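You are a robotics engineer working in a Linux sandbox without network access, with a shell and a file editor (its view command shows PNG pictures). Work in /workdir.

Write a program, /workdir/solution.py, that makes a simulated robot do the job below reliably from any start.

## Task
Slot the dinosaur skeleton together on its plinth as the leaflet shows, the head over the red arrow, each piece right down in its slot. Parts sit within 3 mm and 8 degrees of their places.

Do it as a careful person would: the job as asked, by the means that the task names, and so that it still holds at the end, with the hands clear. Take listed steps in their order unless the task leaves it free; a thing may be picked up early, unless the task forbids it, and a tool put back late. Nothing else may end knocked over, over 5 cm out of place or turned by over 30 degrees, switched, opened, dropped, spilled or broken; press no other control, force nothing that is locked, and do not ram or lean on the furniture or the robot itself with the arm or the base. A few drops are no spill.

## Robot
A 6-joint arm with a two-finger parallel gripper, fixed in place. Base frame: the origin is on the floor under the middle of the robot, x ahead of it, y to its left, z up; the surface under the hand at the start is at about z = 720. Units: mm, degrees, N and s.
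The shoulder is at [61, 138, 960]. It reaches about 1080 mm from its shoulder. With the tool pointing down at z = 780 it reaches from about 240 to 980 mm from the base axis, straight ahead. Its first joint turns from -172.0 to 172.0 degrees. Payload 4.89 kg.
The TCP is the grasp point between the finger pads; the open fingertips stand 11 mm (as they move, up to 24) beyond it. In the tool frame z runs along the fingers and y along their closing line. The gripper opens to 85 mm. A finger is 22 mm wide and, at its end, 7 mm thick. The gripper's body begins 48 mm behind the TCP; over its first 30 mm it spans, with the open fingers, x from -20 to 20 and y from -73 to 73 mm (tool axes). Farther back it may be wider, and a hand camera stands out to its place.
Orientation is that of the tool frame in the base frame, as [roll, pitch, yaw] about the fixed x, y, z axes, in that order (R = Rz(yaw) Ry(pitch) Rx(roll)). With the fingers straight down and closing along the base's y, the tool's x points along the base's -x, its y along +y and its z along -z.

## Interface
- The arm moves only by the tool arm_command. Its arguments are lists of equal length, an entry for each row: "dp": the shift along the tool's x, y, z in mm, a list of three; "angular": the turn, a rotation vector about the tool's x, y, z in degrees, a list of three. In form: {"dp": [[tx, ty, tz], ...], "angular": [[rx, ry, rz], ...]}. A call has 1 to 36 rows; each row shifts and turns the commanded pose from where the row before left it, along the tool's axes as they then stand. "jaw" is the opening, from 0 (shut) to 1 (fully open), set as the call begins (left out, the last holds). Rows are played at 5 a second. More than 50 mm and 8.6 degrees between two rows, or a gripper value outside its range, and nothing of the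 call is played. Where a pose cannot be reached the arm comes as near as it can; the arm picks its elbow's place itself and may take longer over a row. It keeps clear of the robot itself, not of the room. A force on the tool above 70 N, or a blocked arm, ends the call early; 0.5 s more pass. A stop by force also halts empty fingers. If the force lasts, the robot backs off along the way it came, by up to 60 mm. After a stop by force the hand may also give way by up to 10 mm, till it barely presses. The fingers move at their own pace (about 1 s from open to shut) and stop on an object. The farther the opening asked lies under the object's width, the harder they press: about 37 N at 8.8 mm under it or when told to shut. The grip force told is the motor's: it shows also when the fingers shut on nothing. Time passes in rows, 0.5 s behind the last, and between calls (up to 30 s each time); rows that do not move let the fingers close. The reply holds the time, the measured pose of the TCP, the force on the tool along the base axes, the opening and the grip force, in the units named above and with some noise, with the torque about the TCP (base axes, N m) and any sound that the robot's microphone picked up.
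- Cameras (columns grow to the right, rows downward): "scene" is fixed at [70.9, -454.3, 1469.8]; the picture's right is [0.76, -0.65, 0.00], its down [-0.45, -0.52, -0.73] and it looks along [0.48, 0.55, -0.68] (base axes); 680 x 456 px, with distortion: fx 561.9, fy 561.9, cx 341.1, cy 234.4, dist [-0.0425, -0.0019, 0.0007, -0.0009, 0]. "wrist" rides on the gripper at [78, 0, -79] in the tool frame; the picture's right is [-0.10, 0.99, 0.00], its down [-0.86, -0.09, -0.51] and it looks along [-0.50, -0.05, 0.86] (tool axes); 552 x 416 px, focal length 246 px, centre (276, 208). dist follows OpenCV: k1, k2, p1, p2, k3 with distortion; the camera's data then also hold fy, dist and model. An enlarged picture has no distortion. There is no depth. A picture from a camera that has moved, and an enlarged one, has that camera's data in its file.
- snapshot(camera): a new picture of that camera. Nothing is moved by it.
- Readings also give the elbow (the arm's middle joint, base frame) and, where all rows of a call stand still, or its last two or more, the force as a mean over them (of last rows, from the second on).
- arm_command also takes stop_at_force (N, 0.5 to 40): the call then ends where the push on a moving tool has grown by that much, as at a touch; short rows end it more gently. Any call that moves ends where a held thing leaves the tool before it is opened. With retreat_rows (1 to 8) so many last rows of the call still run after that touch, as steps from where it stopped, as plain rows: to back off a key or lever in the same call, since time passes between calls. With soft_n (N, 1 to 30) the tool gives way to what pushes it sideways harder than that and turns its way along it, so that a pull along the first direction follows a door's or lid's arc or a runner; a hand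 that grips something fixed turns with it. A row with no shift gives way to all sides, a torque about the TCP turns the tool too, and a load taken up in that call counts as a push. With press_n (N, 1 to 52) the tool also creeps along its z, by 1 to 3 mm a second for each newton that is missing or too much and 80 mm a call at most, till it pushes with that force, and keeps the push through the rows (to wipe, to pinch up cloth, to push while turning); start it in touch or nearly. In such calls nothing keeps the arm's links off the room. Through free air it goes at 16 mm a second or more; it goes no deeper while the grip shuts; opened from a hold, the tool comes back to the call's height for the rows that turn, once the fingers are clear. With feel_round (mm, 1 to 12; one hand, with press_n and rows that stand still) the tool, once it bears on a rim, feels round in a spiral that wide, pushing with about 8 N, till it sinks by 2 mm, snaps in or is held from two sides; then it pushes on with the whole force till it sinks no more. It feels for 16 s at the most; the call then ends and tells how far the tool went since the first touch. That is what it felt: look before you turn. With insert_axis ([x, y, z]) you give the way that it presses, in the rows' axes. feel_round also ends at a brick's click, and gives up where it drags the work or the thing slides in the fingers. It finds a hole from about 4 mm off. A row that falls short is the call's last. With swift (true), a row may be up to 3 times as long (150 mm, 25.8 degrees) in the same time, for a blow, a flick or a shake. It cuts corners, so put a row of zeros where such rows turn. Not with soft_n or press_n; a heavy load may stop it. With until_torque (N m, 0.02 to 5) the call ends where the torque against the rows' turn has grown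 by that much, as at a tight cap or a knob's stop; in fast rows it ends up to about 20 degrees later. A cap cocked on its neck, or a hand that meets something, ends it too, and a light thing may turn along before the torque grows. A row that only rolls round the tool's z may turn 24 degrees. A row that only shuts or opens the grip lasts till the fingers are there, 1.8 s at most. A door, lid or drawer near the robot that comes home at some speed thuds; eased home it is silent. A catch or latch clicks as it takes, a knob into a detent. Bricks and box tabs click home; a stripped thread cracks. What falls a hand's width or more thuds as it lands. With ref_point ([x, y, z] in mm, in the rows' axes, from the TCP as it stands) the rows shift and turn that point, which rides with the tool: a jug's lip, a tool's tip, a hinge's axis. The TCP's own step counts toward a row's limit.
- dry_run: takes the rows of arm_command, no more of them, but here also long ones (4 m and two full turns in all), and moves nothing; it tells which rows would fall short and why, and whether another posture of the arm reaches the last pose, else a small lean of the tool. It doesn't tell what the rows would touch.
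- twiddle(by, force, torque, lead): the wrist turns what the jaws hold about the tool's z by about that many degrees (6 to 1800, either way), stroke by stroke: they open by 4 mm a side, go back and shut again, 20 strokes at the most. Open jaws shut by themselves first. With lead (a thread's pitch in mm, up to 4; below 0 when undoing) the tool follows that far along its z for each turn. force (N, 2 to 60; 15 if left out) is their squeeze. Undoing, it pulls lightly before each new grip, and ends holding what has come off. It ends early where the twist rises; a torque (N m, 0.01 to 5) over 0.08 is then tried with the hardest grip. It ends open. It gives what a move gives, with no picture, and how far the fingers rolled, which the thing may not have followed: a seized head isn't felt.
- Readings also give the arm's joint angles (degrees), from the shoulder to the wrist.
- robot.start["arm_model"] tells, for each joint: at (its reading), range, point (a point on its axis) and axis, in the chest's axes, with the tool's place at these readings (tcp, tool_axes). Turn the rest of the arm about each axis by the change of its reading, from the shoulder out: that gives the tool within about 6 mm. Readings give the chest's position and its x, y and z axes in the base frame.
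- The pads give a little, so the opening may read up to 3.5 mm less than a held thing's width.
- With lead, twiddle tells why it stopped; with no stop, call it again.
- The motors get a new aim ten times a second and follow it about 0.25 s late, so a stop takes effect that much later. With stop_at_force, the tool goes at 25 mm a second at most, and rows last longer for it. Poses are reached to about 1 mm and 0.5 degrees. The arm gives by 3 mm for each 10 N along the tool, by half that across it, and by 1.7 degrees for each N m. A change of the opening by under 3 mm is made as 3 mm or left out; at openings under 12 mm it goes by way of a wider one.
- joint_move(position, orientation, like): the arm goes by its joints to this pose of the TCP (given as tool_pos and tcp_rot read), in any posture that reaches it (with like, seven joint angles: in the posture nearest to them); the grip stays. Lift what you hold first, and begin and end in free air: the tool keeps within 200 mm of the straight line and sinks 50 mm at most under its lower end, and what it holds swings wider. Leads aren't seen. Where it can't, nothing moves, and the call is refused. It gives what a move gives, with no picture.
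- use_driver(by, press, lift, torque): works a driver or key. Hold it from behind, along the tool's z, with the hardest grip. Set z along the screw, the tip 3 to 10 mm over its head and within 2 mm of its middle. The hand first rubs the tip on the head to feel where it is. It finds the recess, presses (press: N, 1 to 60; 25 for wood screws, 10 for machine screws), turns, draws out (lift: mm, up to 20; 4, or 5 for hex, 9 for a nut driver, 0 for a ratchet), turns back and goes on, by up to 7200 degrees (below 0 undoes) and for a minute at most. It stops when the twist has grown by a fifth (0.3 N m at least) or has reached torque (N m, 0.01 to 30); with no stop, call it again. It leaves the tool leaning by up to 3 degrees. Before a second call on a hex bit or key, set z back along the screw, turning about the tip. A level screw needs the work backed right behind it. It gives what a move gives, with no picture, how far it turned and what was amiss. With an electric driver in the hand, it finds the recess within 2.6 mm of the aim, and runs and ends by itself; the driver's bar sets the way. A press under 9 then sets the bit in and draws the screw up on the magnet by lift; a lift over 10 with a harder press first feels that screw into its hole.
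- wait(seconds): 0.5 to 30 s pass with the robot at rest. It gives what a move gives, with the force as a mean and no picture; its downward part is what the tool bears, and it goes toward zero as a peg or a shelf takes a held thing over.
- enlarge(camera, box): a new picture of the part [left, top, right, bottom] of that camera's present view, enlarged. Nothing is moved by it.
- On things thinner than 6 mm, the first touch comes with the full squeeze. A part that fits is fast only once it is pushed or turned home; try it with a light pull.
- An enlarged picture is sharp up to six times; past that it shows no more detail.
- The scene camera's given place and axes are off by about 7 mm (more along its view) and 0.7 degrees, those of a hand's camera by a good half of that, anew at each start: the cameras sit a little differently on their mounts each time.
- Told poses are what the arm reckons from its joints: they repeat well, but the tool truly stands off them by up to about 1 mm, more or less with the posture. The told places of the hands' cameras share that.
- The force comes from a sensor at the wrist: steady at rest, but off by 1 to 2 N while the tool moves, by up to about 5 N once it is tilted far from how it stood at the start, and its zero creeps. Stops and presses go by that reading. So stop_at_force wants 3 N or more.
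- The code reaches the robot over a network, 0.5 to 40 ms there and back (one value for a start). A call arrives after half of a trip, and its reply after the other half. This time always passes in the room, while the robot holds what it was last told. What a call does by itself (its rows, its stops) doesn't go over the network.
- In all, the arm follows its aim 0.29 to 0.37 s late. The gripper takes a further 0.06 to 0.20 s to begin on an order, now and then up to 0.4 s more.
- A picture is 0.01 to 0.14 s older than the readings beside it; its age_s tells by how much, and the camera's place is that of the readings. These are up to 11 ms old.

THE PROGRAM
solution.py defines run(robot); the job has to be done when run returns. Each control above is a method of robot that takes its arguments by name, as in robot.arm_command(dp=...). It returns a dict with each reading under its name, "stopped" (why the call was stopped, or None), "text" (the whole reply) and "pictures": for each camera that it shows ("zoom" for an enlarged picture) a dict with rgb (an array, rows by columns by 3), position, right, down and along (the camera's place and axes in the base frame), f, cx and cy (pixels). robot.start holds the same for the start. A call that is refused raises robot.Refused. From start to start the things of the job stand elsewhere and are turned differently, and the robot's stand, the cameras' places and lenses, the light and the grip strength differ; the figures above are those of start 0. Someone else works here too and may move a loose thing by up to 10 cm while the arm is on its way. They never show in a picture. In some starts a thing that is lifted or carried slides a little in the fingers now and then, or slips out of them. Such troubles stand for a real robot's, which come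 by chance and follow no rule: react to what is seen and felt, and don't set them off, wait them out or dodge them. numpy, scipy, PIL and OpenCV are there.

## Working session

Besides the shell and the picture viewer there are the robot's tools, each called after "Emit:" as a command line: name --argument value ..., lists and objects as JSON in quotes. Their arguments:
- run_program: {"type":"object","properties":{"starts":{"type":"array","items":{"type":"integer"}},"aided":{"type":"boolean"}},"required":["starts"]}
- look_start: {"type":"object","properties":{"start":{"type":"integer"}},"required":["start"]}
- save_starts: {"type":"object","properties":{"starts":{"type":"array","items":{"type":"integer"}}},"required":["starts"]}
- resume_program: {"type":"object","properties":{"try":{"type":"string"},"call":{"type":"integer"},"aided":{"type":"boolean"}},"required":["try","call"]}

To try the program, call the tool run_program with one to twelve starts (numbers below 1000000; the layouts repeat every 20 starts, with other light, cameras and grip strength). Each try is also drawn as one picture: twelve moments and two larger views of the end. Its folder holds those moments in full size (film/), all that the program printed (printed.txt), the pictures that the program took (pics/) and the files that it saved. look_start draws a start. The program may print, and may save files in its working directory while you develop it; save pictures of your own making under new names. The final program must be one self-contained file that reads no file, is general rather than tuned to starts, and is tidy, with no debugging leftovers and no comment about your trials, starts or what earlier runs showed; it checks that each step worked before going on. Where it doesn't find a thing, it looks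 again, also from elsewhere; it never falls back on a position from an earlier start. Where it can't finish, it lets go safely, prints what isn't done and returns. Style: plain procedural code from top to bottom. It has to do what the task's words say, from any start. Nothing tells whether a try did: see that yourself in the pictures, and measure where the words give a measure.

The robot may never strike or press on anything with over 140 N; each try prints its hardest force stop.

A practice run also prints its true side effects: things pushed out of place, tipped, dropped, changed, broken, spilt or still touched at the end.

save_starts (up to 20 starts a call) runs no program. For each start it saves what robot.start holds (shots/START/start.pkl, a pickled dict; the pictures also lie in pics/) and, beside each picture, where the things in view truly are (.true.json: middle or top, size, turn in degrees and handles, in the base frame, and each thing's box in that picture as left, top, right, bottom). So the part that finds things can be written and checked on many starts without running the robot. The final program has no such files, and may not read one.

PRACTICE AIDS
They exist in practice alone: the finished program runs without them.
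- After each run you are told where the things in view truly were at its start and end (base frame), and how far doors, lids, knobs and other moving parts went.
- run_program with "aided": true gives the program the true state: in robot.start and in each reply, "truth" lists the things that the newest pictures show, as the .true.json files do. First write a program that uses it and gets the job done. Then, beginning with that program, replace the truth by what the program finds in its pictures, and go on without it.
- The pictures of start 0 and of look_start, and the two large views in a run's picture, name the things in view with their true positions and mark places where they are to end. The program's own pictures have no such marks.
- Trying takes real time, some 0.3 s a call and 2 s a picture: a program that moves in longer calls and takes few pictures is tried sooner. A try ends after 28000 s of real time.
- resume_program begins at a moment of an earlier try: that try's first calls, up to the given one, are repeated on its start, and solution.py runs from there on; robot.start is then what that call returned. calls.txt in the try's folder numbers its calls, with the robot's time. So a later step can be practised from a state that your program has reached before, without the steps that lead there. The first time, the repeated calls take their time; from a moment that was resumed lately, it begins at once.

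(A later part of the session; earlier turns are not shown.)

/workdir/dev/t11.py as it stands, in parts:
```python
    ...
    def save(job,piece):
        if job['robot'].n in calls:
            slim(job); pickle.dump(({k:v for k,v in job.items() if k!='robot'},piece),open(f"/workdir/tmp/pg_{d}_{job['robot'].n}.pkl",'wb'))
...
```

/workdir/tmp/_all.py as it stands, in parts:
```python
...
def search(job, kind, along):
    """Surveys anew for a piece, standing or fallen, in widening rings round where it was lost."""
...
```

View /workdir/tmp/chk235.png

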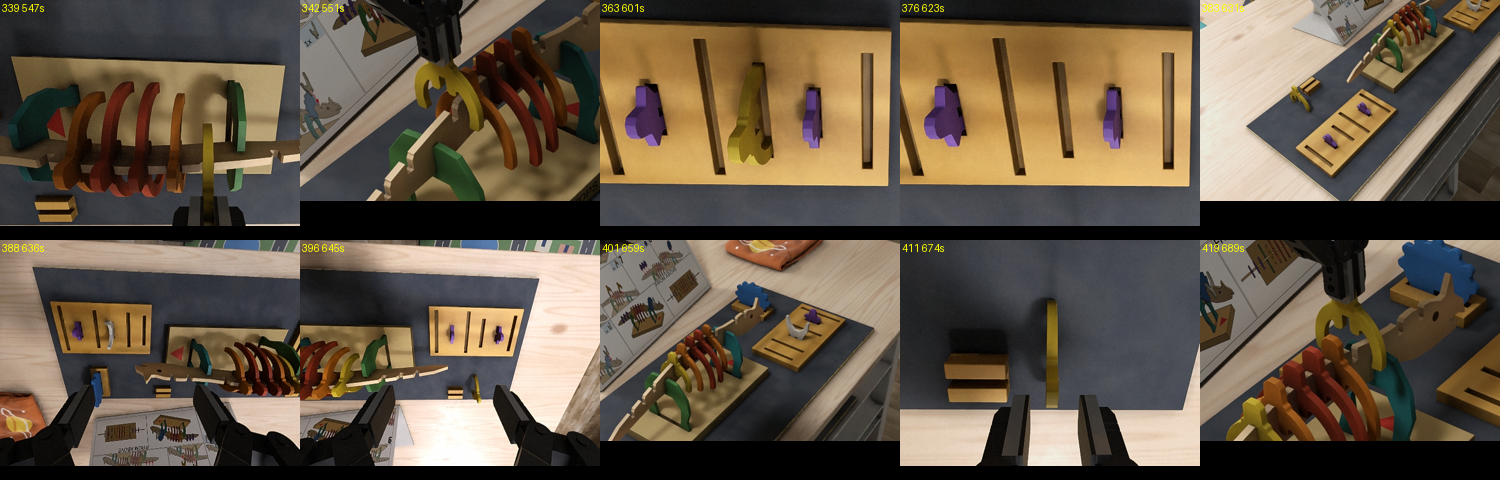

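View /workdir/tmp/chk244.png

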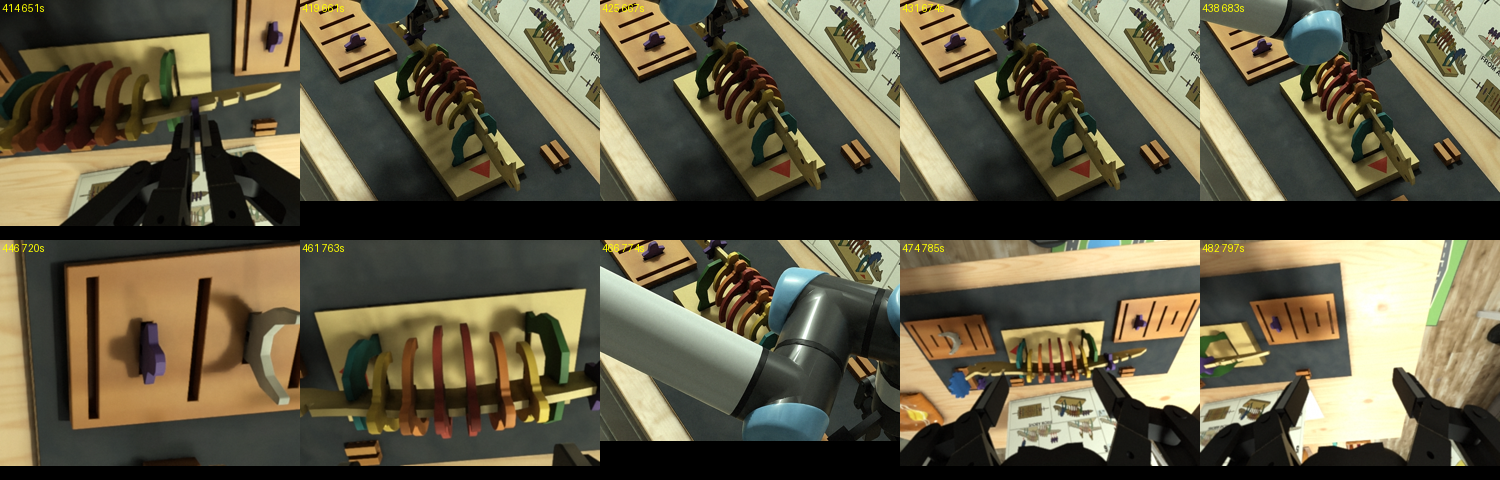

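```bash
cd /workdir && ls runs/068_start235 runs/068_start235/film; awk '$2>=400 && $2<=640' runs/068_start235/calls.txt | cut -c1-170; echo ------; awk '$2>=540 && $2<=740' runs/069_start244/calls.txt | cut -c1-170
```

```text
runs/068_start235:
calls.txt
film
film.png
pics
printed.txt
solution.py

runs/068_start235/film:
00_0s.png
01_29s.png
02_88s.png
03_133s.png
04_191s.png
05_267s.png
06_333s.png
07_466s.png
08_672s.png
09_887s.png
10_985s.png
11_1146s.png
244 400.1 s arm_command
245 401.1 s arm_command
246 402.1 s arm_command
247 403.1 s arm_command
248 404.1 s arm_command
249 405.1 s arm_command
250 406.1 s arm_command
251 407.8 s arm_command
252 409.6 s arm_command
253 411.4 s arm_command
254 411.4 s enlarge
255 411.4 s enlarge
256 414.7 s arm_command
257 414.7 s enlarge
258 417.1 s arm_command
259 417.1 s enlarge
260 418.9 s dry_run
261 424.4 s dry_run
262 427.4 s arm_command
263 427.4 s enlarge
264 429.4 s arm_command
265 431.1 s arm_command
266 433.1 s arm_command
267 440.4 s arm_command
268 440.4 s enlarge
269 440.5 s enlarge
270 440.8 s enlarge
271 440.8 s enlarge
272 442.5 s arm_command
273 445.7 s arm_command
274 446.7 s arm_command
275 447.7 s arm_command
276 448.7 s arm_command
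277 449.7 s arm_command
278 450.8 s arm_command
279 451.8 s arm_command
280 452.8 s arm_command
281 453.8 s arm_command
282 454.8 s arm_command
283 455.8 s arm_command
284 457.4 s arm_command
285 459.2 s arm_command
286 461.0 s arm_command
287 461.0 s enlarge
288 461.0 s enlarge
289 463.4 s arm_command
290 463.4 s enlarge
291 465.8 s arm_command
292 465.8 s enlarge
293 467.6 s dry_run
294 472.3 s dry_run
295 475.3 s arm_command
296 475.3 s enlarge
297 477.3 s arm_command
298 478.7 s arm_command
299 480.7 s arm_command
300 488.6 s arm_command
301 490.0 s arm_command
302 490.0 s enlarge
303 490.0 s enlarge
304 490.2 s enlarge
305 490.3 s enlarge
306 492.0 s arm_command
307 495.2 s arm_command
308 496.2 s arm_command
309 497.2 s arm_command
310 498.2 s arm_command
311 499.2 s arm_command
312 500.2 s arm_command
313 501.2 s arm_command
314 502.2 s arm_command
315 503.2 s arm_command
316 504.2 s arm_command
317 505.8 s arm_command
318 507.6 s arm_command
319 509.6 s arm_command
320 509.6 s enlarge
321 509.6 s enlarge
322 512.2 s arm_command
323 512.2 s enlarge
324 514.6 s arm_command
325 514.6 s enlarge
326 516.3 s dry_run
327 519.5 s dry_run
328 522.5 s arm_command
329 522.5 s enlarge
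330 524.5 s arm_command
331 526.1 s arm_command
332 528.2 s arm_command
333 530.2 s arm_command
334 533.6 s arm_command
335 533.6 s enlarge
336 536.0 s arm_command
337 536.0 s enlarge
338 547.1 s arm_command
339 547.1 s enlarge
340 547.1 s enlarge
341 551.0 s arm_command
342 551.0 s snapshot
343 551.0 s enlarge
344 551.0 s enlarge
345 553.3 s arm_command
346 553.3 s snapshot
347 555.5 s arm_command
348 555.5 s snapshot
349 557.7 s arm_command
350 557.7 s snapshot
351 559.9 s arm_command
352 559.9 s snapshot
353 562.1 s arm_command
354 562.1 s snapshot
355 564.4 s arm_command
356 564.4 s snapshot
357 566.6 s arm_command
358 566.6 s snapshot
359 568.6 s arm_command
360 568.6 s snapshot
361 568.6 s enlarge
362 568.6 s enlarge
363 600.7 s arm_command
364 600.7 s enlarge
365 603.1 s arm_command
366 603.1 s enlarge
367 604.8 s dry_run
368 608.1 s dry_run
369 611.1 s arm_command
370 611.1 s enlarge
371 613.2 s arm_command
372 614.6 s arm_command
373 616.6 s arm_command
374 623.0 s arm_command
375 623.0 s enlarge
376 623.0 s enlarge
377 623.3 s enlarge
378 623.3 s enlarge
379 625.0 s arm_command
380 628.2 s arm_command
381 629.2 s arm_command
382 630.2 s arm_command
383 631.2 s arm_command
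384 632.2 s arm_command
385 633.2 s arm_command
386 634.2 s arm_command
387 635.2 s arm_command
388 636.2 s arm_command
389 637.2 s arm_command
390 638.8 s arm_command
------
344 540.9 s arm_command
345 541.9 s arm_command
346 542.9 s arm_command
347 544.0 s arm_command
348 545.0 s arm_command
349 546.0 s arm_command
350 547.0 s arm_command
351 548.6 s arm_command
352 550.4 s arm_command
353 552.2 s arm_command
354 552.2 s enlarge
355 552.3 s enlarge
356 555.8 s arm_command
357 555.8 s enlarge
358 558.2 s arm_command
359 558.2 s enlarge
360 559.6 s dry_run
361 561.9 s dry_run
362 565.1 s arm_command
363 565.1 s enlarge
364 567.2 s arm_command
365 568.8 s arm_command
366 570.8 s arm_command
367 576.8 s arm_command
368 576.8 s enlarge
369 576.8 s enlarge
370 577.1 s enlarge
371 577.1 s enlarge
372 578.8 s arm_command
373 581.4 s arm_command
374 581.4 s enlarge
375 581.4 s enlarge
376 587.5 s arm_command
377 587.5 s enlarge
378 587.5 s enlarge
379 593.5 s arm_command
380 593.6 s enlarge
381 593.6 s enlarge
382 599.6 s arm_command
383 599.6 s enlarge
384 599.7 s enlarge
385 605.7 s arm_command
386 605.7 s enlarge
387 605.8 s enlarge
388 611.8 s arm_command
389 611.8 s enlarge
390 611.8 s enlarge
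391 613.3 s arm_command
392 615.1 s arm_command
393 617.9 s arm_command
394 617.9 s enlarge
395 617.9 s enlarge
396 618.2 s enlarge
397 618.2 s enlarge
398 621.0 s arm_command
399 621.0 s enlarge
400 621.1 s enlarge
401 625.0 s arm_command
402 625.0 s enlarge
403 627.4 s arm_command
404 627.4 s enlarge
405 628.8 s dry_run
406 634.8 s dry_run
407 638.0 s arm_command
408 638.0 s enlarge
409 640.0 s arm_command
410 641.6 s arm_command
411 643.7 s arm_command
412 647.2 s arm_command
413 650.6 s arm_command
414 650.6 s enlarge
415 653.0 s arm_command
416 653.0 s enlarge
417 661.1 s arm_command
418 661.1 s enlarge
419 661.2 s enlarge
420 664.9 s arm_command
421 664.9 s snapshot
422 664.9 s enlarge
423 664.9 s enlarge
424 667.0 s arm_command
425 667.0 s snapshot
426 669.2 s arm_command
427 669.2 s snapshot
428 671.4 s arm_command
429 671.4 s snapshot
430 673.7 s arm_command
431 673.7 s snapshot
432 675.9 s arm_command
433 675.9 s snapshot
434 678.1 s arm_command
435 678.2 s snapshot
436 680.4 s arm_command
437 680.4 s snapshot
438 682.6 s arm_command
439 682.6 s snapshot
440 682.6 s enlarge
441 682.7 s enlarge
442 710.7 s arm_command
443 710.7 s enlarge
444 713.2 s arm_command
445 713.2 s enlarge
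446 720.4 s arm_command
447 720.4 s enlarge
448 722.8 s arm_command
449 722.8 s enlarge
450 730.4 s arm_command
451 730.4 s enlarge
452 732.8 s arm_command
453 732.8 s enlarge
```

```bash
cd /workdir && cat > tmp/chk_sheet.py <<'E'
import glob,re,sys
from PIL import Image,ImageDraw
import numpy as np
d,out=sys.argv[1],sys.argv[2]
fs=sorted((int(re.search(r'/(\d+)_\w+\.png',f)[1]),f) for f in glob.glob(f'runs/{d}/pics/*.png'))
sel=[]
for r in sys.argv[3:]:
    a,b,n=map(int,r.split(':'))
    g=[x for x in fs if a<=x[0]<=b]
    sel+=[g[i] for i in np.unique(np.linspace(0,len(g)-1,n).astype(int))]
S=Image.new('RGB',(5*320,((len(sel)+4)//5)*245))
for j,(k,f) in enumerate(sel):
    im=Image.open(f).convert('RGB'); im.thumbnail((320,245))
    ImageDraw.Draw(im).text((2,2),f.split('/')[-1],fill=(255,255,0)); S.paste(im,(j%5*320,j//5*245))
S.save(out)
E
python3 tmp/chk_sheet.py 069_start244 tmp/chk244b.png 446:460:15 484:500:10; python3 tmp/chk_sheet.py 068_start235 tmp/chk235b.png 363:377:15
```

```text
(no output)
```

View /workdir/tmp/chk244b.png

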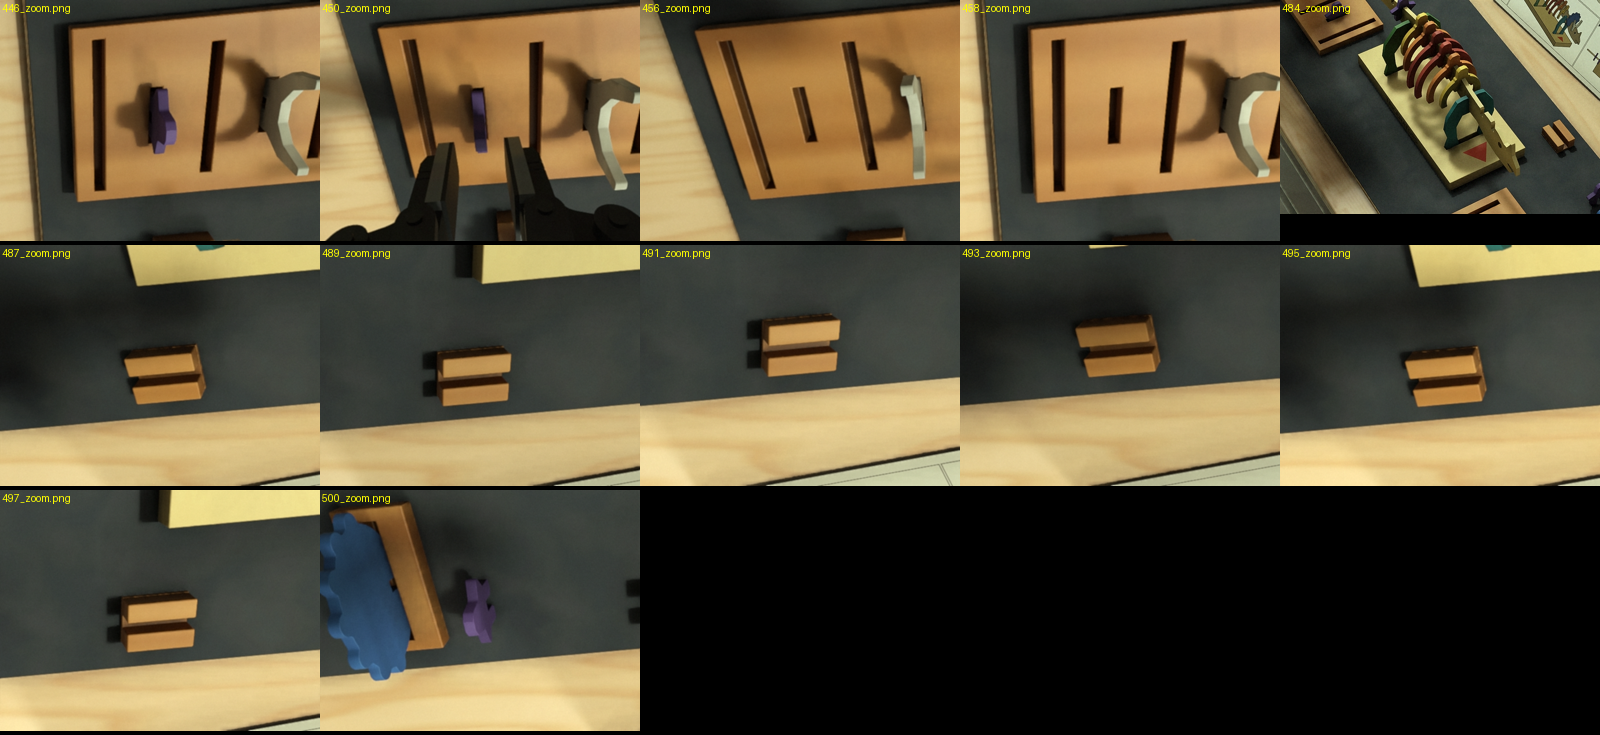

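View /workdir/tmp/chk235b.png

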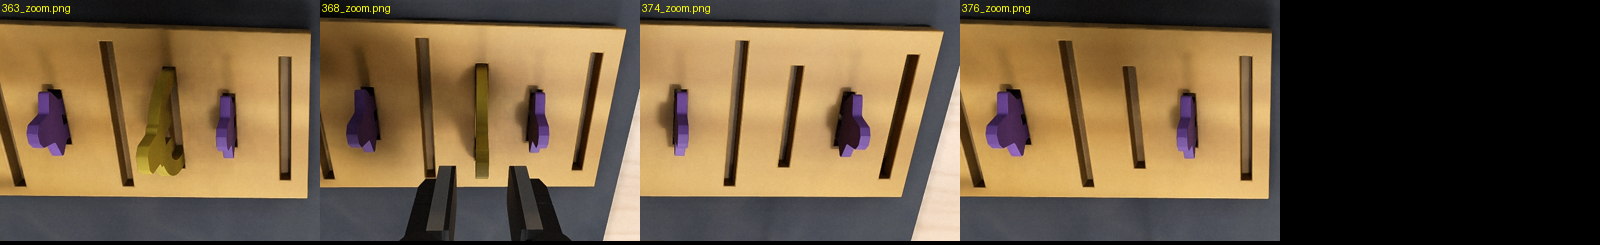

